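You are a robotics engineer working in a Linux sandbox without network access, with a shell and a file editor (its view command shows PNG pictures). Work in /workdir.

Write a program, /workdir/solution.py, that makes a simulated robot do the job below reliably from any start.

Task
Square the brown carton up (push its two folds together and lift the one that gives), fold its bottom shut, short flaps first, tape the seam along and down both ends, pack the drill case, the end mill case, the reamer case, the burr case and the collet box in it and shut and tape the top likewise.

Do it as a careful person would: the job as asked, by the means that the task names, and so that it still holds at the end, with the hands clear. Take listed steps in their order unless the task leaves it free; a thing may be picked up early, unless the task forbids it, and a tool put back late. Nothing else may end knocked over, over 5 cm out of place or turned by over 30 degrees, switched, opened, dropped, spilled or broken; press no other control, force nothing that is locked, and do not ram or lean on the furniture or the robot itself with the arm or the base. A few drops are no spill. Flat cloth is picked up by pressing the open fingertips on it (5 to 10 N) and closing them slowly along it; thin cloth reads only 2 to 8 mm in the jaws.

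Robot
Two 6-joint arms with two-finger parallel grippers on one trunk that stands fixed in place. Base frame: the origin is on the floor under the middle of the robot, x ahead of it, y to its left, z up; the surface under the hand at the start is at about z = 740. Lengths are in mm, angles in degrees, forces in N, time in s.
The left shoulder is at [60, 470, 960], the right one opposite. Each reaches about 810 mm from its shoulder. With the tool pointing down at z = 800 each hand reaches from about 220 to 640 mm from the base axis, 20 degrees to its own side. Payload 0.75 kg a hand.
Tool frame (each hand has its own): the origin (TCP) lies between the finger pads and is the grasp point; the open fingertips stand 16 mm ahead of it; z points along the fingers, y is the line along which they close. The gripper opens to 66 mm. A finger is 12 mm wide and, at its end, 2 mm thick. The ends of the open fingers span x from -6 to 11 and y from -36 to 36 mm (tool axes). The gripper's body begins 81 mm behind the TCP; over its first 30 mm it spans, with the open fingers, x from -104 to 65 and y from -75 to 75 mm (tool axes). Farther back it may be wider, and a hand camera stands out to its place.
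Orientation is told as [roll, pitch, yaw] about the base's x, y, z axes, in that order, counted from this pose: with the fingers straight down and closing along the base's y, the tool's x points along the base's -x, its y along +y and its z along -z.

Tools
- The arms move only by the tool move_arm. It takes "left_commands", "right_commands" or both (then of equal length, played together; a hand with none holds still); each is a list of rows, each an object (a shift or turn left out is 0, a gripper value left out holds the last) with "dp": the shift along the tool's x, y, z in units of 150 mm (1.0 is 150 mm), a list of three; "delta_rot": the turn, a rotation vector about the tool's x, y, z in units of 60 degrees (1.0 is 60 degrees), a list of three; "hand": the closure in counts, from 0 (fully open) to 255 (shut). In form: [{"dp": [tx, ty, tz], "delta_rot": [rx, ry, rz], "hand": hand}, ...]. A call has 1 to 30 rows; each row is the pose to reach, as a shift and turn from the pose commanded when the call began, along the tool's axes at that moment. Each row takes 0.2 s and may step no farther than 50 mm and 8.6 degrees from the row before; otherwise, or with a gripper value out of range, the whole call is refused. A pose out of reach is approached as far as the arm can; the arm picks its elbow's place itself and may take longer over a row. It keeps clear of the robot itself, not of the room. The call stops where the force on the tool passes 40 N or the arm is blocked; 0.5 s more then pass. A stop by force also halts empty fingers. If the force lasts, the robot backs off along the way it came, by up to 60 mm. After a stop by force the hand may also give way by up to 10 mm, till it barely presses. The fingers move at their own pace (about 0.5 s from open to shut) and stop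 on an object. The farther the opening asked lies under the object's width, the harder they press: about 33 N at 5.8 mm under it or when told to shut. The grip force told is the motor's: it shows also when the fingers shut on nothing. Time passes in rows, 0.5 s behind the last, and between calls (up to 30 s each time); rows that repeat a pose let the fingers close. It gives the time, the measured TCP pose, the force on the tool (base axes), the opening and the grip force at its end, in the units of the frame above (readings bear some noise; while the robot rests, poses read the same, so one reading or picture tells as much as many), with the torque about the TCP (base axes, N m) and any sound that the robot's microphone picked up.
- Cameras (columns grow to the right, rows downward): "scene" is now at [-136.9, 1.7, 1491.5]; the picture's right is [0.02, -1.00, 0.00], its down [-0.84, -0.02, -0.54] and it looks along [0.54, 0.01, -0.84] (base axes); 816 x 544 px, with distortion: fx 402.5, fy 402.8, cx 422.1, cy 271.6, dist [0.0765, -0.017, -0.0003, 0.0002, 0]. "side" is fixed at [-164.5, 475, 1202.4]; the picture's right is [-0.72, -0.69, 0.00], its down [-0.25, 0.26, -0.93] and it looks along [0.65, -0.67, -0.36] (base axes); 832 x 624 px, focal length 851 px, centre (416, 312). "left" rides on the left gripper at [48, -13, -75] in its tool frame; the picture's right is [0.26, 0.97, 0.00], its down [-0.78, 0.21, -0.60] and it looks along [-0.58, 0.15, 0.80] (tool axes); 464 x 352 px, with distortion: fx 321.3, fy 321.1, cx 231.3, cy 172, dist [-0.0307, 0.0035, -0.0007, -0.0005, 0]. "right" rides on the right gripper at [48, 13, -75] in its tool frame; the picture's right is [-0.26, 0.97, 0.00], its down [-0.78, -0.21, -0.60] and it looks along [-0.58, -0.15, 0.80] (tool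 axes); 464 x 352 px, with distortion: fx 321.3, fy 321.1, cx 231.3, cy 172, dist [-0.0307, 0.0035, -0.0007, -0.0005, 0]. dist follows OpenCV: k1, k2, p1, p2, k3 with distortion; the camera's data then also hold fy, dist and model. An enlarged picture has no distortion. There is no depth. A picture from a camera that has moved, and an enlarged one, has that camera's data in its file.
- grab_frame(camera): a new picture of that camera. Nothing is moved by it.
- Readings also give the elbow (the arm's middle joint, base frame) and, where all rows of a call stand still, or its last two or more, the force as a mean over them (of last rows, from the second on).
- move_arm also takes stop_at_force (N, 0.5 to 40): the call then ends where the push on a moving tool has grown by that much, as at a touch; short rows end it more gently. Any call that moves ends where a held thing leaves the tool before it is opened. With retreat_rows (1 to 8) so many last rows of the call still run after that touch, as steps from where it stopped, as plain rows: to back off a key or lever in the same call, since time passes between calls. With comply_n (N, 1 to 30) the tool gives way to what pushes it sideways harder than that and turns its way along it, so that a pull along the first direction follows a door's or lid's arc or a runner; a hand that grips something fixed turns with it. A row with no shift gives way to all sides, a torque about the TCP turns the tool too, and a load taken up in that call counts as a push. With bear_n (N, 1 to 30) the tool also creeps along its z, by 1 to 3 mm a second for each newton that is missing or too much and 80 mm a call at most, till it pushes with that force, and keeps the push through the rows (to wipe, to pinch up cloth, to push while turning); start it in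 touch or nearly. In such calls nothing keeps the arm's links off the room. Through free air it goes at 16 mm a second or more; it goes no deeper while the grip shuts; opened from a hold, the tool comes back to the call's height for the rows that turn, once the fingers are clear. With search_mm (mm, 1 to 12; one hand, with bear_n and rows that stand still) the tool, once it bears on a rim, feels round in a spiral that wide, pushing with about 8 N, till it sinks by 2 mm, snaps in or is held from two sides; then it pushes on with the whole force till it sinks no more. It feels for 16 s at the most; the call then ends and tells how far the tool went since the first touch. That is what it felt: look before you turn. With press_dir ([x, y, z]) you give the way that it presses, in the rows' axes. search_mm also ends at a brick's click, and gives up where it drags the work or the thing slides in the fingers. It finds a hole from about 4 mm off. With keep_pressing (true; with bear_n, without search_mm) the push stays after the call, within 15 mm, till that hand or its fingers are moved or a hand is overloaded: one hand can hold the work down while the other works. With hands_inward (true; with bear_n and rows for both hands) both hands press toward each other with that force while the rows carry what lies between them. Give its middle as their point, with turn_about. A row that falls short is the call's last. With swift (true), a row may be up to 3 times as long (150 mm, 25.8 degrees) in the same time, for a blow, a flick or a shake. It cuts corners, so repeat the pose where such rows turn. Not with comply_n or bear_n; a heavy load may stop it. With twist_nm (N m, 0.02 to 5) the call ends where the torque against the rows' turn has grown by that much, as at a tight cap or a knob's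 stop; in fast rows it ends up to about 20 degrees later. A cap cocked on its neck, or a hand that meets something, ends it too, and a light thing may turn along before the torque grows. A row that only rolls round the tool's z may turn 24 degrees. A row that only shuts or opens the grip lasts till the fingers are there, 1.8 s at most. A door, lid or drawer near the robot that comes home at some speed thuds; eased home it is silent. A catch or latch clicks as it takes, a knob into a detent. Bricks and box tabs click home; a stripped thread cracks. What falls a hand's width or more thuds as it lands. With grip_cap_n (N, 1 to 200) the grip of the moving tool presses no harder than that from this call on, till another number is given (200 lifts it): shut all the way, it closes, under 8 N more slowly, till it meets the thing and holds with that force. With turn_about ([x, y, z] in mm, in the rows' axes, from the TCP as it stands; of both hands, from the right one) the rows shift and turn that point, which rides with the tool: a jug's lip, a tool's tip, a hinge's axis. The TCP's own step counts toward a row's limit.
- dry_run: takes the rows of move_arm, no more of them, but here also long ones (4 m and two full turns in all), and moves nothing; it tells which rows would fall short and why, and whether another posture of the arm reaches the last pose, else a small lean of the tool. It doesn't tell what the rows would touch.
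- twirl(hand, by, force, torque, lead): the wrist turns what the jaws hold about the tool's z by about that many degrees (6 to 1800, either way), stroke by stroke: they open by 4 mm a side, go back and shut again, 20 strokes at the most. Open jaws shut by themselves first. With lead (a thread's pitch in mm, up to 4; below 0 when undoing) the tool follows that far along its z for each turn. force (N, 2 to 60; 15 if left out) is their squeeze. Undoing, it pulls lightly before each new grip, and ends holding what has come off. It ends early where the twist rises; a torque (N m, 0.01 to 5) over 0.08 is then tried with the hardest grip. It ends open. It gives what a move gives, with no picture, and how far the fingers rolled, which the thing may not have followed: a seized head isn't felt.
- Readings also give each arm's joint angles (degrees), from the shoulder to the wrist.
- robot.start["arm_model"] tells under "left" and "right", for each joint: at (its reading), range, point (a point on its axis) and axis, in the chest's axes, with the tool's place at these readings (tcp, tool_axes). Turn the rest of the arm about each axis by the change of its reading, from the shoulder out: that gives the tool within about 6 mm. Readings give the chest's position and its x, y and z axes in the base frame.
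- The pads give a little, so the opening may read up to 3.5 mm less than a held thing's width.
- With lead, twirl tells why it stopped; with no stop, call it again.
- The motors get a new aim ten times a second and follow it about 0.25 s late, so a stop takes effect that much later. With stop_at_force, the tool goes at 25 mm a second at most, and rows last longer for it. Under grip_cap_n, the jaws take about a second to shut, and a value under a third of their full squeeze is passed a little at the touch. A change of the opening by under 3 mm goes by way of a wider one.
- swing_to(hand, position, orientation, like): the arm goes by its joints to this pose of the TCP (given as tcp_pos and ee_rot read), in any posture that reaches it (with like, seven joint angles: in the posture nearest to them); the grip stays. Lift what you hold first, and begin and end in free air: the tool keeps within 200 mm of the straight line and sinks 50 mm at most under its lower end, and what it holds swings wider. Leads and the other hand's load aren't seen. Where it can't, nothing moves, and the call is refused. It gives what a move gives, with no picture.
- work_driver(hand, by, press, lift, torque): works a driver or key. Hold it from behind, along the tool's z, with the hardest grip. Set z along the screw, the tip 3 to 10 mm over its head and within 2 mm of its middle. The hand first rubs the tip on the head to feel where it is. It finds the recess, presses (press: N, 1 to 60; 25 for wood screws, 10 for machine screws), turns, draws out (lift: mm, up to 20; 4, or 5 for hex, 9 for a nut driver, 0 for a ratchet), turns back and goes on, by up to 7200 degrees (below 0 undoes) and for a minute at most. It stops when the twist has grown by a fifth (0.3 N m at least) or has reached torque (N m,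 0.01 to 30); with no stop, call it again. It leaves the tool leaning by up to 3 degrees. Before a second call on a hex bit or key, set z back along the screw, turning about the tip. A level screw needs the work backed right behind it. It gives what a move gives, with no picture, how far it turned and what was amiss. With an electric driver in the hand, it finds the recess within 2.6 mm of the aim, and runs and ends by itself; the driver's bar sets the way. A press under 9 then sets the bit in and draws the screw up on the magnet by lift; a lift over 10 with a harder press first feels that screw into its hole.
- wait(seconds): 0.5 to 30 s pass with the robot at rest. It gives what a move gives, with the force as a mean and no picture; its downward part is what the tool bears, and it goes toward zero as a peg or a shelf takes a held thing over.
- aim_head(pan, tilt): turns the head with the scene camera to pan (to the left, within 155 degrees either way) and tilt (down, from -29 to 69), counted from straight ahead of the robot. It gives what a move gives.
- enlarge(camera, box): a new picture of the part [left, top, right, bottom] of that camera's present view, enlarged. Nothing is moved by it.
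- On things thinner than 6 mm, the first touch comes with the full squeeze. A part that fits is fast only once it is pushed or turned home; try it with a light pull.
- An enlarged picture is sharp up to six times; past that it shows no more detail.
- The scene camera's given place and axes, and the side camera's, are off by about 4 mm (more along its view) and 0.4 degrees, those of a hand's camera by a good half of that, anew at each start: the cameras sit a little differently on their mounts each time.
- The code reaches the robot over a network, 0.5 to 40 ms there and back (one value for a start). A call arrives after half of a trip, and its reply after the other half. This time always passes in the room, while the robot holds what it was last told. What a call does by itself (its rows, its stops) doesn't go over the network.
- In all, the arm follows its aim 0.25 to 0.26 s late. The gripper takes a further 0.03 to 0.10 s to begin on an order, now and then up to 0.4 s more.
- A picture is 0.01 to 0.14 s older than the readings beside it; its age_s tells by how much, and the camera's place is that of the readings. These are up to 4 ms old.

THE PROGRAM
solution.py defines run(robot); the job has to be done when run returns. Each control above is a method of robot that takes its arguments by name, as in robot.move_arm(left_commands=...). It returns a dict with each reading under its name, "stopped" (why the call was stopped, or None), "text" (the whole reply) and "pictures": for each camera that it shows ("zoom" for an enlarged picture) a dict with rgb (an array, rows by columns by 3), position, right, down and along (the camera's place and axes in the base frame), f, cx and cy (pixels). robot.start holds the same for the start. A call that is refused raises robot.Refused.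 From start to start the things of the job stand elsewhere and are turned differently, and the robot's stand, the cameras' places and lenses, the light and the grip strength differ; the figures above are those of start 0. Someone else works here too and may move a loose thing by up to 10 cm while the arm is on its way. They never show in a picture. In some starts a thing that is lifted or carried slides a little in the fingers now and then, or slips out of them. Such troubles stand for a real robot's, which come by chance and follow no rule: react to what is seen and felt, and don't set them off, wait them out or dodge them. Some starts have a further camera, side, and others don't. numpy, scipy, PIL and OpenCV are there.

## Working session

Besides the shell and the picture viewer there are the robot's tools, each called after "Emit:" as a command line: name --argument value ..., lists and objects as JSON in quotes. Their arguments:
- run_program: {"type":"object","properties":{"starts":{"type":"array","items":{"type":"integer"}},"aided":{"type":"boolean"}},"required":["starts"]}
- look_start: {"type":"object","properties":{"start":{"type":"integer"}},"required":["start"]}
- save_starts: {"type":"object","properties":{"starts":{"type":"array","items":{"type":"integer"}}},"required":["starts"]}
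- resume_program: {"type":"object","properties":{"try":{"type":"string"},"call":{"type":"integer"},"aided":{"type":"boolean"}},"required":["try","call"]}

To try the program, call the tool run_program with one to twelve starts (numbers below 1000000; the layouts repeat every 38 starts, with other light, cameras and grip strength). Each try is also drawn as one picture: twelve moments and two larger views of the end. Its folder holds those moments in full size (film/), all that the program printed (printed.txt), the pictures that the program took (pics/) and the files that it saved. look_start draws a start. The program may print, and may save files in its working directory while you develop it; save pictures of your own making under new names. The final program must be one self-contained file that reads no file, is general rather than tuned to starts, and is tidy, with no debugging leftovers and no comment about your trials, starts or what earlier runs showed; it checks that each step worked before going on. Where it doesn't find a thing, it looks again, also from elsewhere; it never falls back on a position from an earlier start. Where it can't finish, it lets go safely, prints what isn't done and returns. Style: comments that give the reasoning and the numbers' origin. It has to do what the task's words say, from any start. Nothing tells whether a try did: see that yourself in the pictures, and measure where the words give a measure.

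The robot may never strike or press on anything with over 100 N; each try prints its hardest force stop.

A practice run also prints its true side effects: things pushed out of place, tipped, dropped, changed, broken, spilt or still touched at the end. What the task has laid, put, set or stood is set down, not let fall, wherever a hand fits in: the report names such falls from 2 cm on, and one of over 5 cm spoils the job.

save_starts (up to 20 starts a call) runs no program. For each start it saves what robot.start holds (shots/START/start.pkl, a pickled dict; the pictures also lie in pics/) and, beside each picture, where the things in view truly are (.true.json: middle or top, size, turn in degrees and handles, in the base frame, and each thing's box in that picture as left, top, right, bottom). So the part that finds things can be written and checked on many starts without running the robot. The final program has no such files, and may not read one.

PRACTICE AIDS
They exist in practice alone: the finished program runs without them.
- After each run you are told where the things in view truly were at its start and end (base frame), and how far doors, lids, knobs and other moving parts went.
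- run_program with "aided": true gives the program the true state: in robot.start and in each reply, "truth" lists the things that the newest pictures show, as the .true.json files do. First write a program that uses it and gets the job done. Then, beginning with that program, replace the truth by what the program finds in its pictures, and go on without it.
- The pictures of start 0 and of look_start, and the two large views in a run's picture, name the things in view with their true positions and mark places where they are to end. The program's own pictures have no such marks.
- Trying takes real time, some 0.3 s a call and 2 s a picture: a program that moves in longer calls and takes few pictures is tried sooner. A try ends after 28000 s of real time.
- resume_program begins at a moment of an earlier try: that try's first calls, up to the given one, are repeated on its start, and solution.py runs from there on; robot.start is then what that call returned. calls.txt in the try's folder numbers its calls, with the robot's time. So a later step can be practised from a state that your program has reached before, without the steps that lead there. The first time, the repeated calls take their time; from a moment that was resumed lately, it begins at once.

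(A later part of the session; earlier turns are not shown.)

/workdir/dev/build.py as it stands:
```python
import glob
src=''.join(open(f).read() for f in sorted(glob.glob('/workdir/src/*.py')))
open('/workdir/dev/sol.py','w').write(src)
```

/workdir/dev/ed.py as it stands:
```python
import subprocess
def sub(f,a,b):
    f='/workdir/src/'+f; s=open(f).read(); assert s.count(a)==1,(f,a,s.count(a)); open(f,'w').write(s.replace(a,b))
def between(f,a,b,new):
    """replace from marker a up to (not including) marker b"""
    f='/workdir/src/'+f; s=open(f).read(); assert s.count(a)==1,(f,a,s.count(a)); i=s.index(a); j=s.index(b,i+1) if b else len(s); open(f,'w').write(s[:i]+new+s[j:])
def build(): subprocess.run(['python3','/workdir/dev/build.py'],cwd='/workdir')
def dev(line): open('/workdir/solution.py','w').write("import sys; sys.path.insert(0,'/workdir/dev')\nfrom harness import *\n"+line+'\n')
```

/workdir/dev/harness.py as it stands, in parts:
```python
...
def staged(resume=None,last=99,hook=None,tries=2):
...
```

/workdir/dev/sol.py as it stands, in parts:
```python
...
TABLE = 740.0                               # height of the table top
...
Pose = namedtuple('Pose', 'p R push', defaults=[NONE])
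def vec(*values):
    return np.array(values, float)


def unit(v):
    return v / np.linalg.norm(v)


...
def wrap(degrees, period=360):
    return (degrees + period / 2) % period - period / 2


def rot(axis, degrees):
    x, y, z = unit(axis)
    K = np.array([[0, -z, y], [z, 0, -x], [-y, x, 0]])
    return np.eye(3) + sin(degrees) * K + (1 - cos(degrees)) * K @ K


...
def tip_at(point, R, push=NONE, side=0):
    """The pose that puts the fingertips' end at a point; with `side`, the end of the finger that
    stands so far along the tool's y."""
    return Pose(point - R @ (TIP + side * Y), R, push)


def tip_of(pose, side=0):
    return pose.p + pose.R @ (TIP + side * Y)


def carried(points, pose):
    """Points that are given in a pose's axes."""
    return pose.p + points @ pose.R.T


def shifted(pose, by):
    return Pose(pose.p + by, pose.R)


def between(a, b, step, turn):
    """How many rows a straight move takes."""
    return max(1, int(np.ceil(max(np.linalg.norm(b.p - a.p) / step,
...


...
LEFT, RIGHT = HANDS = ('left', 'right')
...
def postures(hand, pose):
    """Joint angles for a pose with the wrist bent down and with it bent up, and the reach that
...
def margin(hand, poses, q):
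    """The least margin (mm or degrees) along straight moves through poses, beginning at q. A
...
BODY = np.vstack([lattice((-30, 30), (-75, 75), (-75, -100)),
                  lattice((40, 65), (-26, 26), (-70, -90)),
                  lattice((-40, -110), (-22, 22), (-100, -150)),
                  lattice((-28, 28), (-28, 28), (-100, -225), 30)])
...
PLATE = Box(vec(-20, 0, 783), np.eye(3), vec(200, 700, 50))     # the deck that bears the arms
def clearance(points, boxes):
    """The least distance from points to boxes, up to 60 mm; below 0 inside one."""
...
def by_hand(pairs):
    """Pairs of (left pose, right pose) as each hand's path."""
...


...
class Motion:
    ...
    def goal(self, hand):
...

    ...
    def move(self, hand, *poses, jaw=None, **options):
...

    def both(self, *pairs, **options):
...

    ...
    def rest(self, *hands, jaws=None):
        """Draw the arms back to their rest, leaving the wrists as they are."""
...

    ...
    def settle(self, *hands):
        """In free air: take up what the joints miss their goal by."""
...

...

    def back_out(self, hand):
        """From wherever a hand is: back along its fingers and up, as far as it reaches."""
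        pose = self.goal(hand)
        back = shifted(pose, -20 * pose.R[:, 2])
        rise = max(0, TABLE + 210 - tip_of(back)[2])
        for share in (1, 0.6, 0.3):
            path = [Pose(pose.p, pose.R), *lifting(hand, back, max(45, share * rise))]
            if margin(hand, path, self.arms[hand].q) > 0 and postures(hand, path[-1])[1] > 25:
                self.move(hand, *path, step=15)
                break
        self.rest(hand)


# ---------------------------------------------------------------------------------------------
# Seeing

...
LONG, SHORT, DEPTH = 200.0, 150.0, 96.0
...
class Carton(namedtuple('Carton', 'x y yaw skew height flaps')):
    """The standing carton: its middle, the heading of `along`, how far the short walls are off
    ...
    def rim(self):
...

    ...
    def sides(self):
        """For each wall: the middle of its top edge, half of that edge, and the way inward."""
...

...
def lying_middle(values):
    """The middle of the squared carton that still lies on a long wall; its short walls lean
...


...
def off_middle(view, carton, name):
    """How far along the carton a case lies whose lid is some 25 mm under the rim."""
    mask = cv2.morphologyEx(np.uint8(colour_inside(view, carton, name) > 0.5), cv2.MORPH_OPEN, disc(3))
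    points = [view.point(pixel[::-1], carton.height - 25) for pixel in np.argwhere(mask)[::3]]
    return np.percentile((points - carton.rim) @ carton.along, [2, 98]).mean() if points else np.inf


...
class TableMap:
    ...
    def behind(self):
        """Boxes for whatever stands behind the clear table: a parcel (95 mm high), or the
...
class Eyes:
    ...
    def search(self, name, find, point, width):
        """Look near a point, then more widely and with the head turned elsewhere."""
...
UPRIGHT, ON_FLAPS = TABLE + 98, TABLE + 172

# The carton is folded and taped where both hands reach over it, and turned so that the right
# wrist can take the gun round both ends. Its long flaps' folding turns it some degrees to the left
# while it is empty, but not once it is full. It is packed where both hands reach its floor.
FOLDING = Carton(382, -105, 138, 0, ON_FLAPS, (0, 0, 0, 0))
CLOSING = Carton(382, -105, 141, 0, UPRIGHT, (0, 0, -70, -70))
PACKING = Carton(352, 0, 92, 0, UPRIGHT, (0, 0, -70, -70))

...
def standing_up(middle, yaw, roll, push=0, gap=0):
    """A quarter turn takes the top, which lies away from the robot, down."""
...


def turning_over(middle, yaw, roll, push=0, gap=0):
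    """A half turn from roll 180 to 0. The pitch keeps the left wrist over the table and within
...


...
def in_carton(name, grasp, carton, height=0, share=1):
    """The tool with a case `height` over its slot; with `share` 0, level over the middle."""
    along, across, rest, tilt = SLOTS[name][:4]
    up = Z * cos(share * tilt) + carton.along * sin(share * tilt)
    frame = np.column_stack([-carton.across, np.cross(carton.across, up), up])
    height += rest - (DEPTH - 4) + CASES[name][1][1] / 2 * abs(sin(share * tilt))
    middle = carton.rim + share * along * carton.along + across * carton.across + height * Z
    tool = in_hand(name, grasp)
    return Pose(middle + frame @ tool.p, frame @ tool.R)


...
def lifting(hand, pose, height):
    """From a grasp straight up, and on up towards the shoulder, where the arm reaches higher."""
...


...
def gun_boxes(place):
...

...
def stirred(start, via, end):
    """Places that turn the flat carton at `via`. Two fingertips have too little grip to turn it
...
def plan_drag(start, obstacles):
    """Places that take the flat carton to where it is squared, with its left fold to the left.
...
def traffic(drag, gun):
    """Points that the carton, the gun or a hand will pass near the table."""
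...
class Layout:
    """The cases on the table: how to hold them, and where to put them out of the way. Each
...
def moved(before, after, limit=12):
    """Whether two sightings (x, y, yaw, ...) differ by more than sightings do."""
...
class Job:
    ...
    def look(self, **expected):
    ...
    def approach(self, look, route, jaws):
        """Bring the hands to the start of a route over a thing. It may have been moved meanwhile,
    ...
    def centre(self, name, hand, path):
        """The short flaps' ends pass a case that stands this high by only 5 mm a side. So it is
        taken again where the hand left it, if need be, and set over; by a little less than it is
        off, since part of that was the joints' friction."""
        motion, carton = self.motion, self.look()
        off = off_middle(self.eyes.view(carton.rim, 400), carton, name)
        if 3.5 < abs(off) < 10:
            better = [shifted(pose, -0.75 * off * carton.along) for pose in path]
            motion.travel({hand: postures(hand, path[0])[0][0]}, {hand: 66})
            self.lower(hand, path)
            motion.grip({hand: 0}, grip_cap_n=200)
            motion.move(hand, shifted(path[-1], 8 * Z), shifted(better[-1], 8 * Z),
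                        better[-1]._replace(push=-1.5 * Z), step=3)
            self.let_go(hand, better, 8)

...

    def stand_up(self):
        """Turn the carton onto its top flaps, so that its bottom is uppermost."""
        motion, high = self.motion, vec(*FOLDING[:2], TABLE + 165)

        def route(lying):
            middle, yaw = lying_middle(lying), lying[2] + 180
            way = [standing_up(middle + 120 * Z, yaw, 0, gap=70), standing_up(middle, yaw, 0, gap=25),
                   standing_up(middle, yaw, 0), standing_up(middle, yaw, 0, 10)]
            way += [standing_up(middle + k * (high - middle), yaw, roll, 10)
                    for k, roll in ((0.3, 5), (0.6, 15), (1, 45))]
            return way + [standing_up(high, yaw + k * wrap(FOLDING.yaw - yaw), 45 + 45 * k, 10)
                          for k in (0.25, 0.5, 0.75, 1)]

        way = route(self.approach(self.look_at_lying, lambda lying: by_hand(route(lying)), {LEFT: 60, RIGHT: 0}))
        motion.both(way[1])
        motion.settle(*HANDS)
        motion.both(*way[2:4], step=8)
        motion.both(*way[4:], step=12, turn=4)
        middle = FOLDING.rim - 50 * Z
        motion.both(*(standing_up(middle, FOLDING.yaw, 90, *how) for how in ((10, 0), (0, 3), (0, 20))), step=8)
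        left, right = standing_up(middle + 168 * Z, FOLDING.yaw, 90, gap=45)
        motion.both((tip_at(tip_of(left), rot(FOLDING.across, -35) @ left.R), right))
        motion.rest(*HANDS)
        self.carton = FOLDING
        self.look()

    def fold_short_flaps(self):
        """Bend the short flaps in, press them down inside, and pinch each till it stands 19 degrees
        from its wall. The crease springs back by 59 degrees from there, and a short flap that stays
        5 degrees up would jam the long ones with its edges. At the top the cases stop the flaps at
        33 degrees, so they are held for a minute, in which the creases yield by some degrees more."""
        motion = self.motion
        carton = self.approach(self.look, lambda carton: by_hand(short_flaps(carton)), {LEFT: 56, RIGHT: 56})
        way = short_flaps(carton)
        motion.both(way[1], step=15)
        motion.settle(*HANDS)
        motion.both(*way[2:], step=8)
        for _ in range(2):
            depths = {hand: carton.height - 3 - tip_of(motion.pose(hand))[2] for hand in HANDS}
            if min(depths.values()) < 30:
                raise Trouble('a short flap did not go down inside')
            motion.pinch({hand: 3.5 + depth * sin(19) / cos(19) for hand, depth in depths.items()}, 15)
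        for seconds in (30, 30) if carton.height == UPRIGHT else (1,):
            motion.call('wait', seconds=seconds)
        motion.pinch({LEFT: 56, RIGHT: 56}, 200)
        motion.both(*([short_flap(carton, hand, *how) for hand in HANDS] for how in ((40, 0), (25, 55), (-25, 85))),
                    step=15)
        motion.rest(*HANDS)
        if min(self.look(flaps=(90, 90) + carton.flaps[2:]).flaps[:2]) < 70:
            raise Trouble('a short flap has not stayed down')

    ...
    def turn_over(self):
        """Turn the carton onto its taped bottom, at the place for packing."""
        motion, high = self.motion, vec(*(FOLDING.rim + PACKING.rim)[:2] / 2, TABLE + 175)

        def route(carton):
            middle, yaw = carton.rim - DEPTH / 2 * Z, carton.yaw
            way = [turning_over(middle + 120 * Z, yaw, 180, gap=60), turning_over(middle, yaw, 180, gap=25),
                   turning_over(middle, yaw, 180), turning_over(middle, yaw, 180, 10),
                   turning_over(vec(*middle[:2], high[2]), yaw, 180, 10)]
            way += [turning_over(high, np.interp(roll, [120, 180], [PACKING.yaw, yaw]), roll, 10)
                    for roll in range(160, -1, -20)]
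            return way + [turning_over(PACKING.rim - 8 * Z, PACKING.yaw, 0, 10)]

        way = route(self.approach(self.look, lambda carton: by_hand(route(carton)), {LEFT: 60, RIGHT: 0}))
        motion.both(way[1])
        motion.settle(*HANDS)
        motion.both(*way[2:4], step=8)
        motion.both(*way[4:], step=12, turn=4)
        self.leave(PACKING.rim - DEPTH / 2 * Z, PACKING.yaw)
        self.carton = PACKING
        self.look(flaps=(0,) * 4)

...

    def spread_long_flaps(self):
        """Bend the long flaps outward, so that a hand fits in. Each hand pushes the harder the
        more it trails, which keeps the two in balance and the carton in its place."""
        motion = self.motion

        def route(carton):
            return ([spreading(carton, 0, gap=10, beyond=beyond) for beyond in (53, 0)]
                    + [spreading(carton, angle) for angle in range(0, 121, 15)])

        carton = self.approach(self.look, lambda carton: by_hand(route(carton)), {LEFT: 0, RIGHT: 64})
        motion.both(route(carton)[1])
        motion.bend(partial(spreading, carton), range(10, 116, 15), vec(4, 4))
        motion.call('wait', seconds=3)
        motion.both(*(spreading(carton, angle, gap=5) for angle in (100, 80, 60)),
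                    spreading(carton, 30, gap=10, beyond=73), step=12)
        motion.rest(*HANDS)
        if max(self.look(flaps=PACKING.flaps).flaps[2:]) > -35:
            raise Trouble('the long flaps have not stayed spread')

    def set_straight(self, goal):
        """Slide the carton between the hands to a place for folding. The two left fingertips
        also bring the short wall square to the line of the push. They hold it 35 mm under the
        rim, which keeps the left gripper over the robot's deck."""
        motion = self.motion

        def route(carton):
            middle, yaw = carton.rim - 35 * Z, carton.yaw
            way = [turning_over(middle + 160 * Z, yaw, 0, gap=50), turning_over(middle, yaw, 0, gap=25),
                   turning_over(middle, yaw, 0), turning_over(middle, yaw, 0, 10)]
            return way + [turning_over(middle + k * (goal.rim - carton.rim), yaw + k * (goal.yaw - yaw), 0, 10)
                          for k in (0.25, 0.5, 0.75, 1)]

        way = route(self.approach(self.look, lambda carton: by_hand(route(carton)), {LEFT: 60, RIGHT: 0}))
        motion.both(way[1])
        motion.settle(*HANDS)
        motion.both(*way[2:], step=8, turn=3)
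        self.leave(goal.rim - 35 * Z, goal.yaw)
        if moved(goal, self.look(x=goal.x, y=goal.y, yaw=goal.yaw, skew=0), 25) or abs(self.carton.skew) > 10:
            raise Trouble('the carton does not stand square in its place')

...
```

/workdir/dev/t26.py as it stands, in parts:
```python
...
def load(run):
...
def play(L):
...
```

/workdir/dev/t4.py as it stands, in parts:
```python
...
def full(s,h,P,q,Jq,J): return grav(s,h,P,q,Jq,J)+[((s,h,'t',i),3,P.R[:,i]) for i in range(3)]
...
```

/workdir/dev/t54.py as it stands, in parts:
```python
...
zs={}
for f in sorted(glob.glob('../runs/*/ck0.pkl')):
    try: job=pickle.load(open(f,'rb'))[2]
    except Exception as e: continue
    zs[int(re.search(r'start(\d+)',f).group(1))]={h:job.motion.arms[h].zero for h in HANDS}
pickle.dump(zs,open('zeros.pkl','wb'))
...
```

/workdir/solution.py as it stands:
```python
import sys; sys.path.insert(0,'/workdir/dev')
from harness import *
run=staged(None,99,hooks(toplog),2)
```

```bash
cd /workdir/dev; python3 - <<'EOF'
from ed import *
sub('e_paths.py',"""# The carton is folded and taped where both hands reach over it, and turned so that the right
# wrist can take the gun round both ends. Its long flaps' folding turns it some degrees to the left
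# while it is empty, but not once it is full. It is packed where both hands reach its floor.
FOLDING = Carton(382, -105, 138, 0, ON_FLAPS, (0, 0, 0, 0))
CLOSING = Carton(382, -105, 141, 0, UPRIGHT, (0, 0, -70, -70))
""","""# The carton is folded and taped where both hands reach over it, yet far enough out for the left
# gripper to fit between it and the robot's deck, and turned so that the right wrist can take the
# gun round both ends. Its long flaps' folding turns it some degrees to the left while it is empty,
# but not once it is full. It is packed where both hands reach its floor.
FOLDING = Carton(392, -105, 138, 0, ON_FLAPS, (0, 0, 0, 0))
CLOSING = Carton(400, -105, 141, 0, UPRIGHT, (0, 0, -70, -70))
""")
sub('e_paths.py',"""    middle = carton.rim + share * along * carton.along + across * carton.across + height * Z
""","""    middle = carton.rim + share * along * carton.along + across * unit(carton.sides[0][1]) + height * Z
""")
sub('c_vision.py',"""    \"\"\"How far along the carton a case lies whose lid is some 25 mm under the rim.\"\"\"""",
"""    \"\"\"How far a case lies from midway between the short walls; its lid is some 25 mm under the rim.\"\"\"""")
sub('c_vision.py',"np.percentile((points - carton.rim) @ carton.along, [2, 98])","np.percentile((points - carton.rim) @ carton.sides[1][2], [2, 98])")
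sub('g_job.py',"if 3.5 < abs(off) < 10:","if 3 < abs(off) < 10:")
sub('g_job.py',"if min(depths.values()) < 30:","if min(depths.values()) < 24:       # a flap that lands on the collet box stops them at 20")
between('g_job.py',"    def stand_up(self):","    def fold_short_flaps",'''    def stand_up(self):
        """Turn the carton onto its top flaps, so that its bottom is uppermost."""
        motion, high = self.motion, vec(*FOLDING[:2], TABLE + 165)

        def route(lying):
            middle, yaw = lying_middle(lying), lying[2] + 180
            way = [standing_up(middle + 120 * Z, yaw, 0, gap=70), standing_up(middle, yaw, 0, gap=25),
                   standing_up(middle, yaw, 0), standing_up(middle, yaw, 0, 10)]
            way += [standing_up(middle + k * (high - middle), yaw, roll, 10)
                    for k, roll in ((0.3, 5), (0.6, 15), (1, 45))]
            return way + [standing_up(high, yaw + k * wrap(FOLDING.yaw - yaw), 45 + 45 * k, 10)
                          for k in (0.25, 0.5, 0.75, 1)]

        if self.carton is None:             # else an earlier attempt got it that far
            way = route(self.approach(self.look_at_lying, lambda lying: by_hand(route(lying)), {LEFT: 60, RIGHT: 0}))
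            motion.both(way[1])
            motion.settle(*HANDS)
            motion.both(*way[2:4], step=8)
            motion.both(*way[4:], step=12, turn=4)
            self.carton, middle = FOLDING, FOLDING.rim - 50 * Z
            motion.both(*(standing_up(middle, FOLDING.yaw, 90, *how) for how in ((10, 0), (0, 3), (0, 16))), step=8)
            left, right = standing_up(middle + 168 * Z, FOLDING.yaw, 90, gap=45)
            motion.both((tip_at(tip_of(left), rot(FOLDING.across, -35) @ left.R), right))
            motion.rest(*HANDS)
        self.look()

''')
between('g_job.py',"        way = route(self.approach(self.look, lambda carton: by_hand(route(carton)), {LEFT: 60, RIGHT: 0}))\n        motion.both(way[1])\n        motion.settle(*HANDS)\n        motion.both(*way[2:4], step=8)","    def spread_long_flaps",'''        if self.carton.height == ON_FLAPS:  # else an earlier attempt got it that far
            way = route(self.approach(self.look, lambda carton: by_hand(route(carton)), {LEFT: 60, RIGHT: 0}))
            motion.both(way[1])
            motion.settle(*HANDS)
            motion.both(*way[2:4], step=8)
            motion.both(*way[4:], step=12, turn=4)
            self.carton = PACKING
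            self.leave(PACKING.rim - DEPTH / 2 * Z, PACKING.yaw)
        self.look(flaps=(0,) * 4)

    def leave(self, middle, yaw):
        """Let go of the upright carton. The left hand rises as it backs off, for the deck behind it."""
        motion = self.motion
        motion.both(turning_over(middle, yaw, 0, 10), step=6)
        motion.both(*(turning_over(middle + up * Z, yaw, 0, gap=gap) for up, gap in ((4, 3), (6, 12), (20, 22))), step=8)
        motion.both(turning_over(middle + 180 * Z, yaw, 0, gap=45))
        motion.rest(*HANDS)

''')
sub('g_job.py',"""        self.leave(goal.rim - 35 * Z, goal.yaw)
        if moved(goal, self.look(x=goal.x, y=goal.y, yaw=goal.yaw, skew=0), 25) or abs(self.carton.skew) > 10:
""","""        self.carton = self.carton._replace(x=goal.x, y=goal.y, yaw=goal.yaw, skew=0)
        self.leave(goal.rim - 35 * Z, goal.yaw)
        if moved(goal, self.look(), 25) or abs(self.carton.skew) > 10:
""")
between('b_arms.py',"    def back_out(self, hand):",None,'''    def back_out(self, hand):
        """From wherever a hand is: back along its fingers, unless the robot's deck is behind it,
        and up as far as it reaches."""
        pose = self.goal(hand)
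        back = shifted(pose, -20 * pose.R[:, 2])
        if clearance(carried(BODY, back), [PLATE]) < 10:
            back = shifted(pose, 20 * Z + 3 * X)
        rise = max(0, TABLE + 210 - tip_of(back)[2])
        for share in (1, 0.6, 0.3):
            path = [Pose(pose.p, pose.R), *lifting(hand, back, max(45, share * rise))]
            if margin(hand, path, self.arms[hand].q) > 0 and postures(hand, path[-1])[1] > 25:
                self.move(hand, *path, step=15)
                break
        self.rest(hand)
''')
build()
EOF
awk 'length>120' sol.py; ls t*.py | tr '\n' ' '; grep -l "parking" t*.py
```

```text
            return stirred(start, via, end if abs(turn) < 16 else vec(*via[:2], start[2] + np.clip(1.4 * turn, -70, 70)))
            self.roll((wall, top + 5, 281, (2, 0)), (wall + 8, top, 280, (2, -7)), (wall + 15, top, 279, (3, -7)), step=3)
        motion.both(*(turning_over(middle + up * Z, yaw, 0, gap=gap) for up, gap in ((4, 3), (6, 12), (20, 22))), step=8)
t1.py t10.py t11.py t12.py t2.py t20.py t21.py t22.py t23.py t24.py t25.py t26.py t27.py t28.py t29.py t3.py t30.py t31.py t32.py t33.py t34.py t35.py t36.py t37.py t38.py t4.py t40.py t41.py t42.py t43.py t44.py t45.py t46.py t47.py t48.py t49.py t5.py t50.py t51.py t52.py t53.py t54.py t55.py t56.py t6.py t7.py t8.py t9.py te.py tg.py tg2.py tg3.py tgr.py tt.py tv.py t22.py
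t26.py
t28.py
t8.py
```

```bash
cd /workdir/dev; python3 - <<'EOF'
from ed import *
sub('g_job.py',"""            return stirred(start, via, end if abs(turn) < 16 else vec(*via[:2], start[2] + np.clip(1.4 * turn, -70, 70)))
""","""            overdone = vec(*via[:2], start[2] + np.clip(1.4 * turn, -70, 70))
            return stirred(start, via, end if abs(turn) < 16 else overdone)
""")
sub('g_job.py',"""            self.roll((wall, top + 5, 281, (2, 0)), (wall + 8, top, 280, (2, -7)), (wall + 15, top, 279, (3, -7)), step=3)
""","""            self.roll((wall, top + 5, 281, (2, 0)), (wall + 8, top, 280, (2, -7)), (wall + 15, top, 279, (3, -7)),
                      step=3)
""")
sub('g_job.py',"""        motion.both(*(turning_over(middle + up * Z, yaw, 0, gap=gap) for up, gap in ((4, 3), (6, 12), (20, 22))), step=8)
""","""        motion.both(*(turning_over(middle + up * Z, yaw, 0, gap=gap) for up, gap in ((4, 3), (6, 12), (20, 22))),
                    step=8)
""")
build()
EOF
cat t28.py; nproc
```

```text
from tv import *
job=pickle.load(open('../runs/077_start86/ck3.pkl','rb'))[2]
print('gun',job.gun)
for h in (110,40,0):
    p=shifted(on_gun(job.gun),h*Z); print(postures(RIGHT,p))
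job=pickle.load(open('../runs/077_start69/ck0.pkl','rb'))[2]; L=job.layout
L.carton=[Box(vec(*job.flat[:2],740),rot(Z,job.flat[2]),vec(175,123,12))]
L.cases.update({'collet box':vec(576,145,90,0),'end mill case':vec(470,160,90,0),'drill case':vec(305,190,0,0)})
print(L.cases,L.to_move())
for n in L.to_move():
    m=L.parking(n); print(n,m)
    if m: print(postures(m[0],on_table(n,m[1],L.cases[n])))
P=runpics('077_start69')
for n,p,tr,q in P[-5:]: print(n,q[RIGHT])
2
```

```bash
cd /workdir/dev; cat t26.py; echo ------; cat t22.py; ls -la *.pkl *.txt *.log 2>/dev/null
```

```text
from tv import *
from multiprocessing import Pool
def load(run):
    job=pickle.load(open(f'../runs/{run}/ck0.pkl','rb'))[2]; L=job.layout; L.parked=set(); L.carry=100
    things=[]; L.carton=[Box(vec(*job.flat[:2],740),rot(Z,job.flat[2]),vec(175,123,12))]
    L.fixed=[PLATE]+gun_boxes(job.gun)+L.table.behind(); return L
def play(L):
    out=[]
    for it in range(15):
        names=L.to_move()
        for n in names:
            m=L.parking(n)
            if m: L.cases[n]=m[2]; L.parked.add(n); out.append(f'{n[0]}{m[0][0].upper()}>'+','.join(str(int(v)) for v in m[2][:2])); break
        else:
            for n in names:
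                d=not L.all_holds(n) and L.drawing_near(n)
                if d:
                    w=d[1][3].p-d[1][2].p; L.cases[n]=vec(*L.cases[n][:3])+w; out.append(f'DRAW {n[0]}{d[0][0]} lean {np.degrees(np.arccos(-d[1][0].R[2,2])):.0f} {w[:2]}'); break
            else: break
    return ' '.join(out)+''.join(f' [{n}:{"WAY" if L.in_the_way(n) else ""}{L.packable(n,L.cases[n]):.0f}]' for n in CASES if L.in_the_way(n) or L.packable(n,L.cases[n])<0)
def one(a):
    run,ch=a; L=load(run); L.cases.update({k:vec(*v) for k,v in ch.items()}); t=time.time(); return f'{run} {ch} {play(L)} {time.time()-t:.0f}s'
if __name__=='__main__':
    print('\n'.join(Pool(2).map(one,[('075_start53',{}),('075_start54',{'burr case':(639,117,-94)}),('075_start66',{}),('075_start69',{}),('072_start45',{'burr case':(609,-13,-42)}),('072_start45',{'burr case':(650,0,90)}),('072_start45',{'burr case':(635,0,90)}),('072_start39',{}),('072_start61',{})],1)))
------
from tv import *
job=pickle.load(open('../runs/062_start0/ck0.pkl','rb'))[2]; job.motion.robot=None
n,pic,now,q=[p for p in runpics('062_start0') if p[0]==60][0]
v=View(pic); q=q[LEFT]+job.motion.arms[LEFT].zero; true,read=(chain(LEFT,a)[0] for a in (q,q-job.motion.arms[LEFT].zero)); turn=true.R@read.R.T
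v.position,v.frame=true.p+turn@(v.position-read.p),turn@v.frame
name='burr case'; s=find_case(v,name,vec(*job.layout.cases[name][:2],TABLE)); print(s,job.layout.cases[name],now.get(name))
mv=job.layout.parking(name); print(mv)
for p in (s,job.layout.cases[name]): print(job.layout.hold_room(name,p,mv[0],mv[1],job.obstacles(name),100), job.layout.hold_room(name,p+(0,0,180),mv[0],mv[1],job.obstacles(name),100))
-rw-r--r-- 1 agent agent 7365 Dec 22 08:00 zeros.pkl
```

```bash
cd /workdir/dev; cat > t57.py <<'EOF'
from t26 import *
import glob,re
runs={}
for f in sorted(glob.glob('../runs/*/ck0.pkl')): runs[int(re.search(r'start(\d+)',f).group(1))%38]=f.split('/')[2]
for lay,run in sorted(runs.items()):
    try:
        job=pickle.load(open(f'../runs/{run}/ck0.pkl','rb'))[2]; L=job.layout
        fixed=[PLATE]+gun_boxes(job.gun)+L.table.behind()
        L=Layout(L.table,fixed,traffic(plan_drag(job.flat,fixed),job.gun),L.cases)
        L.carton=[Box(vec(*job.flat[:2],740),rot(Z,job.flat[2]),vec(175,123,12))]
        print(lay,run,play(L),flush=True)
    except Exception as e: print(lay,run,'ERR',repr(e),flush=True)
EOF
nice -n 15 python3 t57.py > t57.txt 2>&1 &
python3 - <<'EOF'
from ed import *
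dev("run=staged(None,99,None,2)")
EOF
```

```text
(no output)
```

Emit:
run_program --starts '[114,127,131,133,134,135,136]' --aided true

```text
start 114: the program ran to its end; ended at 1388 s after 616 calls; force stops 0; side effects: none; picture: runs/110_start114/film.png
truly, at the start (base frame, mm): brown carton middle [445.0, -277.0, 742.0], turned -82.0 degrees; drill case middle [347.0, -48.0, 751.0], turned 27.0 degrees; brown carton inside top [404.0, -283.0, 818.0], turned -82.0 degrees; end mill case middle [417.0, 79.0, 752.0], turned -27.0 degrees; reamer case middle [510.0, -49.0, 753.0], turned 66.0 degrees; burr case middle [599.0, 130.0, 750.0], turned 26.0 degrees; collet box middle [475.0, 209.0, 764.0], turned -87.0 degrees; brown carton left wall middle [442.0, -252.0, 748.0], turned to 2.0 degrees (shut 90.0, open 0.0); brown carton left top flap middle [523.0, -241.0, 748.0], turned to 0.0 degrees (shut 90.0, open 0.0); brown carton front top flap middle [531.0, -265.0, 742.0], turned to 0.0 degrees (shut 90.0, open 0.0); brown carton back wall middle [466.0, -426.0, 751.0], turned to 178.0 degrees (shut 90.0, open 0.0); brown carton back top flap middle [552.0, -414.0, 751.0], turned to 0.0 degrees (shut 90.0, open 0.0); brown carton left bottom flap middle [360.0, -264.0, 748.0], turned to 0.0 degrees (shut 90.0, open 0.0); brown carton front bottom flap middle [360.0, -289.0, 742.0], turned to 0.0 degrees (shut 90.0, open 0.0); brown carton right wall middle [470.0, -451.0, 744.0], turned to 2.0 degrees (shut 90.0, open 0.0); brown carton back bottom flap middle [381.0, -438.0, 751.0], turned to 0.0 degrees (shut 90.0, open 0.0)
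truly, at the end (base frame, mm): brown carton middle [455.0, -42.0, 790.0], turned -40.0 degrees; drill case middle [450.0, -136.0, 758.0], turned -132.0 degrees; brown carton inside top [405.0, -100.0, 748.0], turned -40.0 degrees; end mill case middle [365.0, -61.0, 759.0], turned 51.0 degrees; reamer case middle [415.0, -95.0, 756.0], turned 49.0 degrees; burr case middle [384.0, -119.0, 779.0], turned -130.0 degrees; collet box middle [434.0, -69.0, 793.0], turned -131.0 degrees; brown carton back top flap middle [382.0, -131.0, 838.0], turned to 90.1 degrees (shut 90.0, open 0.0); brown carton right top flap middle [454.0, -142.0, 834.0], turned to 90.0 degrees (shut 90.0, open 0.0); blue tape gun middle [500.0, -607.0, 769.0], turned 9.0 degrees; brown carton back wall middle [357.0, -160.0, 790.0], turned to 90.9 degrees (shut 90.0, open 0.0); brown carton right wall middle [484.0, -167.0, 790.0], turned to 89.1 degrees (shut 90.0, open 0.0)
truly, parts that move: brown carton left wall turns from 90 (shut) to 0 (open) degrees: 2 at the start, 2 to 97.6 on the way, 89.1 at the end; brown carton left top flap turns from 90 (shut) to 0 (open) degrees: 0 at the start, 0 to 145.2 on the way, 90 at the end; brown carton front top flap turns from 90 (shut) to 0 (open) degrees: 0 at the start, -122 to 90.3 on the way, 90.3 at the end; brown carton back wall turns from 90 (shut) to 0 (open) degrees: 178 at the start, 82.4 to 178 on the way, 90.9 at the end; brown carton back top flap turns from 90 (shut) to 0 (open) degrees: 0 at the start, -127 to 90.3 on the way, 90.1 at the end; brown carton left bottom flap turns from 90 (shut) to 0 (open) degrees: 0 at the start, 0 to 161.2 on the way, 89.7 at the end; brown carton front bottom flap turns from 90 (shut) to 0 (open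) degrees: 0 at the start, -0.2 to 90.6 on the way, 90 at the end; brown carton right wall turns from 90 (shut) to 0 (open) degrees: 2 at the start, 2 to 97.6 on the way, 89.1 at the end

start 127: the program ran to its end; ended at 897 s after 416 calls; force stops 0; side effects: none; picture: runs/110_start127/film.png
truly, at the start (base frame, mm): brown carton middle [478.0, -107.0, 742.0], turned -84.0 degrees; drill case middle [403.0, 89.0, 751.0], turned 82.0 degrees; brown carton inside top [437.0, -112.0, 818.0], turned -84.0 degrees; end mill case middle [324.0, 167.0, 752.0], turned 100.0 degrees; reamer case middle [610.0, 237.0, 753.0], turned 149.0 degrees; burr case middle [625.0, 97.0, 750.0], turned 157.0 degrees; collet box middle [530.0, 125.0, 764.0], turned -106.0 degrees; brown carton left bottom flap middle [394.0, -91.0, 748.0], turned to 0.0 degrees (shut 90.0, open 0.0); brown carton front bottom flap middle [393.0, -116.0, 742.0], turned to 0.0 degrees (shut 90.0, open 0.0); brown carton back bottom flap middle [409.0, -265.0, 751.0], turned to 0.0 degrees (shut 90.0, open 0.0); brown carton left wall middle [476.0, -82.0, 748.0], turned to 2.0 degrees (shut 90.0, open 0.0); brown carton right bottom flap middle [416.0, -290.0, 744.0], turned to -0.0 degrees (shut 90.0, open 0.0); brown carton back wall middle [495.0, -256.0, 751.0], turned to 178.0 degrees (shut 90.0, open 0.0); brown carton right wall middle [498.0, -281.0, 744.0], turned to 2.0 degrees (shut 90.0, open 0.0); brown carton left top flap middle [557.0, -73.0, 748.0], turned to 0.0 degrees (shut 90.0, open 0.0); brown carton front top flap middle [564.0, -97.0, 742.0], turned to 0.0 degrees (shut 90.0, open 0.0)
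truly, at the end (base frame, mm): brown carton middle [432.0, 8.0, 790.0], turned -88.0 degrees; drill case middle [363.0, -47.0, 758.0], turned -178.0 degrees; brown carton inside top [355.0, 5.0, 748.0], turned -88.0 degrees; end mill case middle [363.0, 67.0, 759.0], turned -176.0 degrees; reamer case middle [365.0, 10.0, 757.0], turned -178.0 degrees; burr case middle [683.0, 28.0, 750.0], turned 157.0 degrees; collet box middle [530.0, 125.0, 764.0], turned -106.0 degrees; blue tape gun middle [459.0, -515.0, 769.0], turned 29.0 degrees; brown carton left top flap middle [351.0, 107.0, 872.0], turned to 0.0 degrees (shut 90.0, open 0.0)
truly, parts that move: brown carton left bottom flap turns from 90 (shut) to 0 (open) degrees: 0 at the start, 0 to 172 on the way, 90 at the end; brown carton front bottom flap turns from 90 (shut) to 0 (open) degrees: 0 at the start, -0.2 to 90.6 on the way, 90.3 at the end; brown carton back bottom flap turns from 90 (shut) to 0 (open) degrees: 0 at the start, -0.3 to 90.6 on the way, 90.2 at the end; brown carton left wall turns from 90 (shut) to 0 (open) degrees: 2 at the start, 2 to 98.6 on the way, 89.7 at the end; brown carton right bottom flap turns from 90 (shut) to 0 (open) degrees: -0 at the start, -0 to 164 on the way, 90 at the end; brown carton back wall turns from 90 (shut) to 0 (open) degrees: 178 at the start, 81.4 to 178 on the way, 90.3 at the end; brown carton right wall turns from 90 (shut) to 0 (open) degrees: 2 at the start, 2 to 98.6 on the way, 89.7 at the end; brown carton left top flap turns from 90 (shut) to 0 (open) degrees: 0 at the start, 0 to 0 on the way, 0 at the end

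start 131: the program ran to its end; ended at 1483 s after 665 calls; force stops 0; side effects: none; picture: runs/110_start131/film.png
truly, at the start (base frame, mm): brown carton middle [530.0, -196.0, 742.0], turned -93.0 degrees; drill case middle [374.0, -118.0, 751.0], turned 95.0 degrees; brown carton inside top [488.0, -194.0, 818.0], turned -93.0 degrees; end mill case middle [479.0, 5.0, 752.0], turned -20.0 degrees; reamer case middle [341.0, 156.0, 753.0], turned 20.0 degrees; burr case middle [461.0, 152.0, 750.0], turned 0.0 degrees; collet box middle [378.0, -15.0, 764.0], turned -66.0 degrees; brown carton back bottom flap middle [438.0, -342.0, 751.0], turned to 0.0 degrees (shut 90.0, open 0.0); brown carton front bottom flap middle [444.0, -192.0, 742.0], turned to 0.0 degrees (shut 90.0, open 0.0); brown carton left bottom flap middle [449.0, -167.0, 748.0], turned to 0.0 degrees (shut 90.0, open 0.0); brown carton right bottom flap middle [440.0, -367.0, 744.0], turned to -0.0 degrees (shut 90.0, open 0.0); brown carton back wall middle [524.0, -346.0, 751.0], turned to 178.0 degrees (shut 90.0, open 0.0); brown carton left wall middle [531.0, -171.0, 748.0], turned to 2.0 degrees (shut 90.0, open 0.0); brown carton left top flap middle [614.0, -174.0, 748.0], turned to 0.0 degrees (shut 90.0, open 0.0); brown carton back top flap middle [610.0, -349.0, 751.0], turned to 0.0 degrees (shut 90.0, open 0.0); brown carton front top flap middle [617.0, -200.0, 742.0], turned to 0.0 degrees (shut 90.0, open 0.0)
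truly, at the end (base frame, mm): brown carton middle [452.0, -43.0, 790.0], turned -41.0 degrees; drill case middle [447.0, -131.0, 758.0], turned -129.0 degrees; end mill case middle [367.0, -68.0, 759.0], turned 51.0 degrees; reamer case middle [404.0, -101.0, 756.0], turned 49.0 degrees; burr case middle [386.0, -123.0, 779.0], turned -131.0 degrees; collet box middle [435.0, -66.0, 793.0], turned 51.0 degrees; blue tape gun middle [483.0, -577.0, 769.0], turned 23.0 degrees; brown carton back top flap middle [382.0, -135.0, 838.0], turned to 90.0 degrees (shut 90.0, open 0.0); brown carton right top flap middle [452.0, -146.0, 834.0], turned to 90.0 degrees (shut 90.0, open 0.0); brown carton back wall middle [357.0, -164.0, 790.0], turned to 92.3 degrees (shut 90.0, open 0.0); brown carton right wall middle [482.0, -170.0, 790.0], turned to 87.7 degrees (shut 90.0, open 0.0)
truly, parts that move: brown carton back bottom flap turns from 90 (shut) to 0 (open) degrees: 0 at the start, -1.5 to 90.4 on the way, 90 at the end; brown carton front bottom flap turns from 90 (shut) to 0 (open) degrees: 0 at the start, 0 to 90.4 on the way, 90 at the end; brown carton left bottom flap turns from 90 (shut) to 0 (open) degrees: 0 at the start, 0 to 159.4 on the way, 89.7 at the end; brown carton right bottom flap turns from 90 (shut) to 0 (open) degrees: -0 at the start, -0 to 158.9 on the way, 89.7 at the end; brown carton back wall turns from 90 (shut) to 0 (open) degrees: 178 at the start, 82.6 to 178 on the way, 92.3 at the end; brown carton left wall turns from 90 (shut) to 0 (open) degrees: 2 at the start, 2 to 97.4 on the way, 87.7 at the end; brown carton left top flap turns from 90 (shut) to 0 (open) degrees: 0 at the start, 0 to 145.1 on the way, 90 at the end; brown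 carton back top flap turns from 90 (shut) to 0 (open) degrees: 0 at the start, -116.6 to 90.3 on the way, 90 at the end

start 133: the program ran to its end; ended at 1338 s after 605 calls; force stops 0; side effects: none; picture: runs/110_start133/film.png
truly, at the start (base frame, mm): brown carton middle [500.0, -179.0, 742.0], turned -95.0 degrees; drill case middle [576.0, -22.0, 751.0], turned -174.0 degrees; brown carton inside top [458.0, -175.0, 818.0], turned -95.0 degrees; end mill case middle [355.0, 96.0, 752.0], turned -27.0 degrees; reamer case middle [633.0, 168.0, 753.0], turned 86.0 degrees; burr case middle [435.0, 183.0, 750.0], turned -170.0 degrees; collet box middle [559.0, 231.0, 764.0], turned 143.0 degrees; brown carton left bottom flap middle [420.0, -147.0, 748.0], turned to 0.0 degrees (shut 90.0, open 0.0); brown carton front bottom flap middle [414.0, -171.0, 742.0], turned to 0.0 degrees (shut 90.0, open 0.0); brown carton back bottom flap middle [400.0, -321.0, 751.0], turned to 0.0 degrees (shut 90.0, open 0.0); brown carton left wall middle [502.0, -154.0, 748.0], turned to 2.0 degrees (shut 90.0, open 0.0); brown carton right bottom flap middle [401.0, -346.0, 744.0], turned to -0.0 degrees (shut 90.0, open 0.0); brown carton back wall middle [486.0, -329.0, 751.0], turned to 178.0 degrees (shut 90.0, open 0.0); brown carton right wall middle [484.0, -354.0, 744.0], turned to 2.0 degrees (shut 90.0, open 0.0); brown carton left top flap middle [584.0, -162.0, 748.0], turned to 0.0 degrees (shut 90.0, open 0.0); brown carton front top flap middle [586.0, -187.0, 742.0], turned to 0.0 degrees (shut 90.0, open 0.0)
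truly, at the end (base frame, mm): brown carton middle [450.0, -44.0, 790.0], turned -40.0 degrees; drill case middle [453.0, -133.0, 758.0], turned -125.0 degrees; brown carton inside top [401.0, -102.0, 748.0], turned -40.0 degrees; end mill case middle [365.0, -61.0, 759.0], turned 51.0 degrees; reamer case middle [405.0, -97.0, 756.0], turned -130.0 degrees; burr case middle [387.0, -119.0, 779.0], turned -130.0 degrees; collet box middle [431.0, -68.0, 793.0], turned -41.0 degrees; blue tape gun middle [452.0, -581.0, 769.0], turned 10.0 degrees; brown carton back top flap middle [379.0, -135.0, 838.0], turned to 90.0 degrees (shut 90.0, open 0.0); brown carton right top flap middle [451.0, -145.0, 834.0], turned to 90.0 degrees (shut 90.0, open 0.0); brown carton back wall middle [354.0, -164.0, 790.0], turned to 91.5 degrees (shut 90.0, open 0.0); brown carton right wall middle [480.0, -169.0, 790.0], turned to 88.5 degrees (shut 90.0, open 0.0)
truly, parts that move: brown carton left bottom flap turns from 90 (shut) to 0 (open) degrees: 0 at the start, 0 to 160.2 on the way, 89.7 at the end; brown carton front bottom flap turns from 90 (shut) to 0 (open) degrees: 0 at the start, -0.3 to 90.4 on the way, 90 at the end; brown carton back bottom flap turns from 90 (shut) to 0 (open) degrees: 0 at the start, -1.5 to 90.5 on the way, 90 at the end; brown carton left wall turns from 90 (shut) to 0 (open) degrees: 2 at the start, 2 to 98.2 on the way, 88.5 at the end; brown carton right bottom flap turns from 90 (shut) to 0 (open) degrees: -0 at the start, -0 to 162.2 on the way, 89.7 at the end; brown carton back wall turns from 90 (shut) to 0 (open) degrees: 178 at the start, 81.8 to 178 on the way, 91.5 at the end; brown carton right wall turns from 90 (shut) to 0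 (open) degrees: 2 at the start, 2 to 98.2 on the way, 88.5 at the end; brown carton left top flap turns from 90 (shut) to 0 (open) degrees: 0 at the start, 0 to 145.2 on the way, 90 at the end

start 134: the program ran to its end; ended at 1328 s after 587 calls; force stops 0; side effects: none; picture: runs/110_start134/film.png
truly, at the start (base frame, mm): brown carton middle [437.0, -156.0, 742.0], turned -130.0 degrees; drill case middle [482.0, 215.0, 751.0], turned 62.0 degrees; brown carton inside top [405.0, -129.0, 818.0], turned -130.0 degrees; end mill case middle [334.0, 293.0, 752.0], turned 94.0 degrees; reamer case middle [476.0, 65.0, 753.0], turned -154.0 degrees; burr case middle [322.0, 144.0, 750.0], turned -131.0 degrees; collet box middle [603.0, 226.0, 764.0], turned 64.0 degrees; brown carton left bottom flap middle [390.0, -84.0, 748.0], turned to 0.0 degrees (shut 90.0, open 0.0); brown carton left wall middle [453.0, -137.0, 748.0], turned to 2.0 degrees (shut 90.0, open 0.0); brown carton front bottom flap middle [371.0, -100.0, 742.0], turned to 0.0 degrees (shut 90.0, open 0.0); brown carton left top flap middle [516.0, -190.0, 748.0], turned to 0.0 degrees (shut 90.0, open 0.0); brown carton back bottom flap middle [274.0, -215.0, 751.0], turned to 0.0 degrees (shut 90.0, open 0.0); brown carton back wall middle [340.0, -271.0, 751.0], turned to 178.0 degrees (shut 90.0, open 0.0); brown carton front top flap middle [503.0, -211.0, 742.0], turned to 0.0 degrees (shut 90.0, open 0.0); brown carton right bottom flap middle [261.0, -237.0, 744.0], turned to -0.0 degrees (shut 90.0, open 0.0); brown carton back top flap middle [406.0, -326.0, 751.0], turned to 0.0 degrees (shut 90.0, open 0.0)
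truly, at the end (base frame, mm): brown carton middle [449.0, -36.0, 790.0], turned -40.0 degrees; drill case middle [448.0, -126.0, 758.0], turned 52.0 degrees; brown carton inside top [400.0, -95.0, 748.0], turned -40.0 degrees; end mill case middle [363.0, -58.0, 759.0], turned 55.0 degrees; reamer case middle [401.0, -93.0, 756.0], turned 53.0 degrees; burr case middle [387.0, -114.0, 779.0], turned 52.0 degrees; collet box middle [431.0, -55.0, 793.0], turned 140.0 degrees; blue tape gun middle [453.0, -518.0, 769.0], turned 14.0 degrees; brown carton back top flap middle [378.0, -127.0, 838.0], turned to 90.0 degrees (shut 90.0, open 0.0); brown carton right top flap middle [450.0, -138.0, 834.0], turned to 90.0 degrees (shut 90.0, open 0.0); brown carton back wall middle [354.0, -157.0, 790.0], turned to 91.9 degrees (shut 90.0, open 0.0); brown carton right wall middle [480.0, -161.0, 790.0], turned to 88.1 degrees (shut 90.0, open 0.0)
truly, parts that move: brown carton left bottom flap turns from 90 (shut) to 0 (open) degrees: 0 at the start, 0 to 159.2 on the way, 89.7 at the end; brown carton left wall turns from 90 (shut) to 0 (open) degrees: 2 at the start, 2 to 96.9 on the way, 88.1 at the end; brown carton front bottom flap turns from 90 (shut) to 0 (open) degrees: 0 at the start, -0.2 to 90.5 on the way, 90 at the end; brown carton left top flap turns from 90 (shut) to 0 (open) degrees: 0 at the start, 0 to 145.2 on the way, 90 at the end; brown carton back bottom flap turns from 90 (shut) to 0 (open) degrees: 0 at the start, -1.2 to 90.5 on the way, 90 at the end; brown carton back wall turns from 90 (shut) to 0 (open) degrees: 178 at the start, 83.1 to 178 on the way, 91.9 at the end; brown carton front top flap turns from 90 (shut) to 0 (open) degrees: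 0 at the start, -117 to 90.3 on the way, 90.3 at the end; brown carton right bottom flap turns from 90 (shut) to 0 (open) degrees: -0 at the start, -0 to 162.5 on the way, 89.7 at the end

start 135: the program ran to its end; ended at 1384 s after 615 calls; force stops 0; side effects: none; picture: runs/110_start135/film.png
truly, at the start (base frame, mm): brown carton middle [370.0, -142.0, 742.0], turned -47.0 degrees; drill case middle [401.0, 183.0, 751.0], turned 29.0 degrees; brown carton inside top [339.0, -171.0, 818.0], turned -47.0 degrees; end mill case middle [579.0, 344.0, 752.0], turned 102.0 degrees; reamer case middle [350.0, 76.0, 753.0], turned -175.0 degrees; burr case middle [559.0, 101.0, 750.0], turned -12.0 degrees; collet box middle [603.0, 227.0, 764.0], turned 106.0 degrees; brown carton left wall middle [353.0, -124.0, 748.0], turned to 2.0 degrees (shut 90.0, open 0.0); brown carton left bottom flap middle [293.0, -180.0, 748.0], turned to 0.0 degrees (shut 90.0, open 0.0); brown carton front bottom flap middle [307.0, -201.0, 742.0], turned to 0.0 degrees (shut 90.0, open 0.0); brown carton left top flap middle [414.0, -68.0, 748.0], turned to 0.0 degrees (shut 90.0, open 0.0); brown carton front top flap middle [434.0, -84.0, 742.0], turned to 0.0 degrees (shut 90.0, open 0.0); brown carton back wall middle [472.0, -252.0, 751.0], turned to 178.0 degrees (shut 90.0, open 0.0); brown carton back bottom flap middle [409.0, -311.0, 751.0], turned to 0.0 degrees (shut 90.0, open 0.0); brown carton back top flap middle [536.0, -194.0, 751.0], turned to 0.0 degrees (shut 90.0, open 0.0); brown carton right wall middle [490.0, -271.0, 744.0], turned to 2.0 degrees (shut 90.0, open 0.0)
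truly, at the end (base frame, mm): brown carton middle [448.0, -39.0, 790.0], turned -39.0 degrees; drill case middle [445.0, -130.0, 758.0], turned -130.0 degrees; brown carton inside top [399.0, -99.0, 748.0], turned -39.0 degrees; end mill case middle [363.0, -62.0, 759.0], turned -125.0 degrees; reamer case middle [400.0, -96.0, 756.0], turned 52.0 degrees; burr case middle [385.0, -119.0, 779.0], turned 53.0 degrees; collet box middle [430.0, -61.0, 793.0], turned 142.0 degrees; blue tape gun middle [511.0, -517.0, 769.0], turned 0.0 degrees; brown carton back top flap middle [377.0, -131.0, 838.0], turned to 90.0 degrees (shut 90.0, open 0.0); brown carton right top flap middle [449.0, -140.0, 834.0], turned to 90.0 degrees (shut 90.0, open 0.0); brown carton back wall middle [353.0, -160.0, 790.0], turned to 91.0 degrees (shut 90.0, open 0.0); brown carton right wall middle [479.0, -164.0, 790.0], turned to 89.0 degrees (shut 90.0, open 0.0)
truly, parts that move: brown carton left wall turns from 90 (shut) to 0 (open) degrees: 2 at the start, 2 to 98.1 on the way, 89 at the end; brown carton left bottom flap turns from 90 (shut) to 0 (open) degrees: 0 at the start, 0 to 160.5 on the way, 89.7 at the end; brown carton front bottom flap turns from 90 (shut) to 0 (open) degrees: 0 at the start, -0.3 to 90.5 on the way, 90 at the end; brown carton left top flap turns from 90 (shut) to 0 (open) degrees: 0 at the start, 0 to 145.3 on the way, 90 at the end; brown carton front top flap turns from 90 (shut) to 0 (open) degrees: 0 at the start, -123 to 90.3 on the way, 90.3 at the end; brown carton back wall turns from 90 (shut) to 0 (open) degrees: 178 at the start, 81.9 to 178 on the way, 91 at the end; brown carton back bottom flap turns from 90 (shut) to 0 (open) degrees: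 0 at the start, -1.5 to 90.6 on the way, 90 at the end; brown carton back top flap turns from 90 (shut) to 0 (open) degrees: 0 at the start, -126 to 90.3 on the way, 90 at the end

start 136: the program ran to its end; ended at 1198 s after 525 calls; force stops 0; side effects: none; picture: runs/110_start136/film.png
truly, at the start (base frame, mm): brown carton middle [368.0, -93.0, 742.0], turned -61.0 degrees; drill case middle [364.0, 111.0, 751.0], turned -77.0 degrees; brown carton inside top [331.0, -113.0, 818.0], turned -61.0 degrees; end mill case middle [534.0, 304.0, 752.0], turned -76.0 degrees; reamer case middle [525.0, 158.0, 753.0], turned -3.0 degrees; burr case middle [369.0, 302.0, 750.0], turned 11.0 degrees; collet box middle [563.0, -24.0, 764.0], turned 38.0 degrees; brown carton left top flap middle [428.0, -31.0, 748.0], turned to 0.0 degrees (shut 90.0, open 0.0); brown carton left wall middle [356.0, -71.0, 748.0], turned to 2.0 degrees (shut 90.0, open 0.0); brown carton front top flap middle [443.0, -51.0, 742.0], turned to 0.0 degrees (shut 90.0, open 0.0); brown carton left bottom flap middle [283.0, -111.0, 748.0], turned to 0.0 degrees (shut 90.0, open 0.0); brown carton front bottom flap middle [292.0, -135.0, 742.0], turned to 0.0 degrees (shut 90.0, open 0.0); brown carton back bottom flap middle [365.0, -266.0, 751.0], turned to 0.0 degrees (shut 90.0, open 0.0); brown carton back wall middle [440.0, -224.0, 751.0], turned to 178.0 degrees (shut 90.0, open 0.0); brown carton right bottom flap middle [380.0, -286.0, 744.0], turned to -0.0 degrees (shut 90.0, open 0.0); brown carton right wall middle [453.0, -246.0, 744.0], turned to 2.0 degrees (shut 90.0, open 0.0)
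truly, at the end (base frame, mm): brown carton middle [480.0, -38.0, 790.0], turned -54.0 degrees; drill case middle [458.0, -124.0, 758.0], turned 36.0 degrees; brown carton inside top [419.0, -83.0, 748.0], turned -54.0 degrees; end mill case middle [392.0, -42.0, 759.0], turned -138.0 degrees; reamer case middle [423.0, -83.0, 756.0], turned 39.0 degrees; burr case middle [401.0, -100.0, 779.0], turned 37.0 degrees; collet box middle [453.0, -59.0, 793.0], turned 37.0 degrees; blue tape gun middle [448.0, -476.0, 769.0], turned -16.0 degrees
truly, parts that move: brown carton left top flap turns from 90 (shut) to 0 (open) degrees: 0 at the start, 0 to 145.2 on the way, 90.1 at the end; brown carton left wall turns from 90 (shut) to 0 (open) degrees: 2 at the start, 2 to 98.8 on the way, 87.4 at the end; brown carton front top flap turns from 90 (shut) to 0 (open) degrees: 0 at the start, -122.9 to 64.3 on the way, 9.8 at the end; brown carton left bottom flap turns from 90 (shut) to 0 (open) degrees: 0 at the start, 0 to 159.2 on the way, 89.7 at the end; brown carton front bottom flap turns from 90 (shut) to 0 (open) degrees: 0 at the start, -0.3 to 90.4 on the way, 90 at the end; brown carton back bottom flap turns from 90 (shut) to 0 (open) degrees: 0 at the start, -1.5 to 90.4 on the way, 90 at the end; brown carton back wall turns from 90 (shut) to 0 (open) degrees: 178 at the start, 81.2 to 178 on the way, 92.6 at the end; brown carton right bottom flap turns from 90 (shut) to 0 (open) degrees: -0 at the start, -0 to 162.6 on the way, 89.7 at the end
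```

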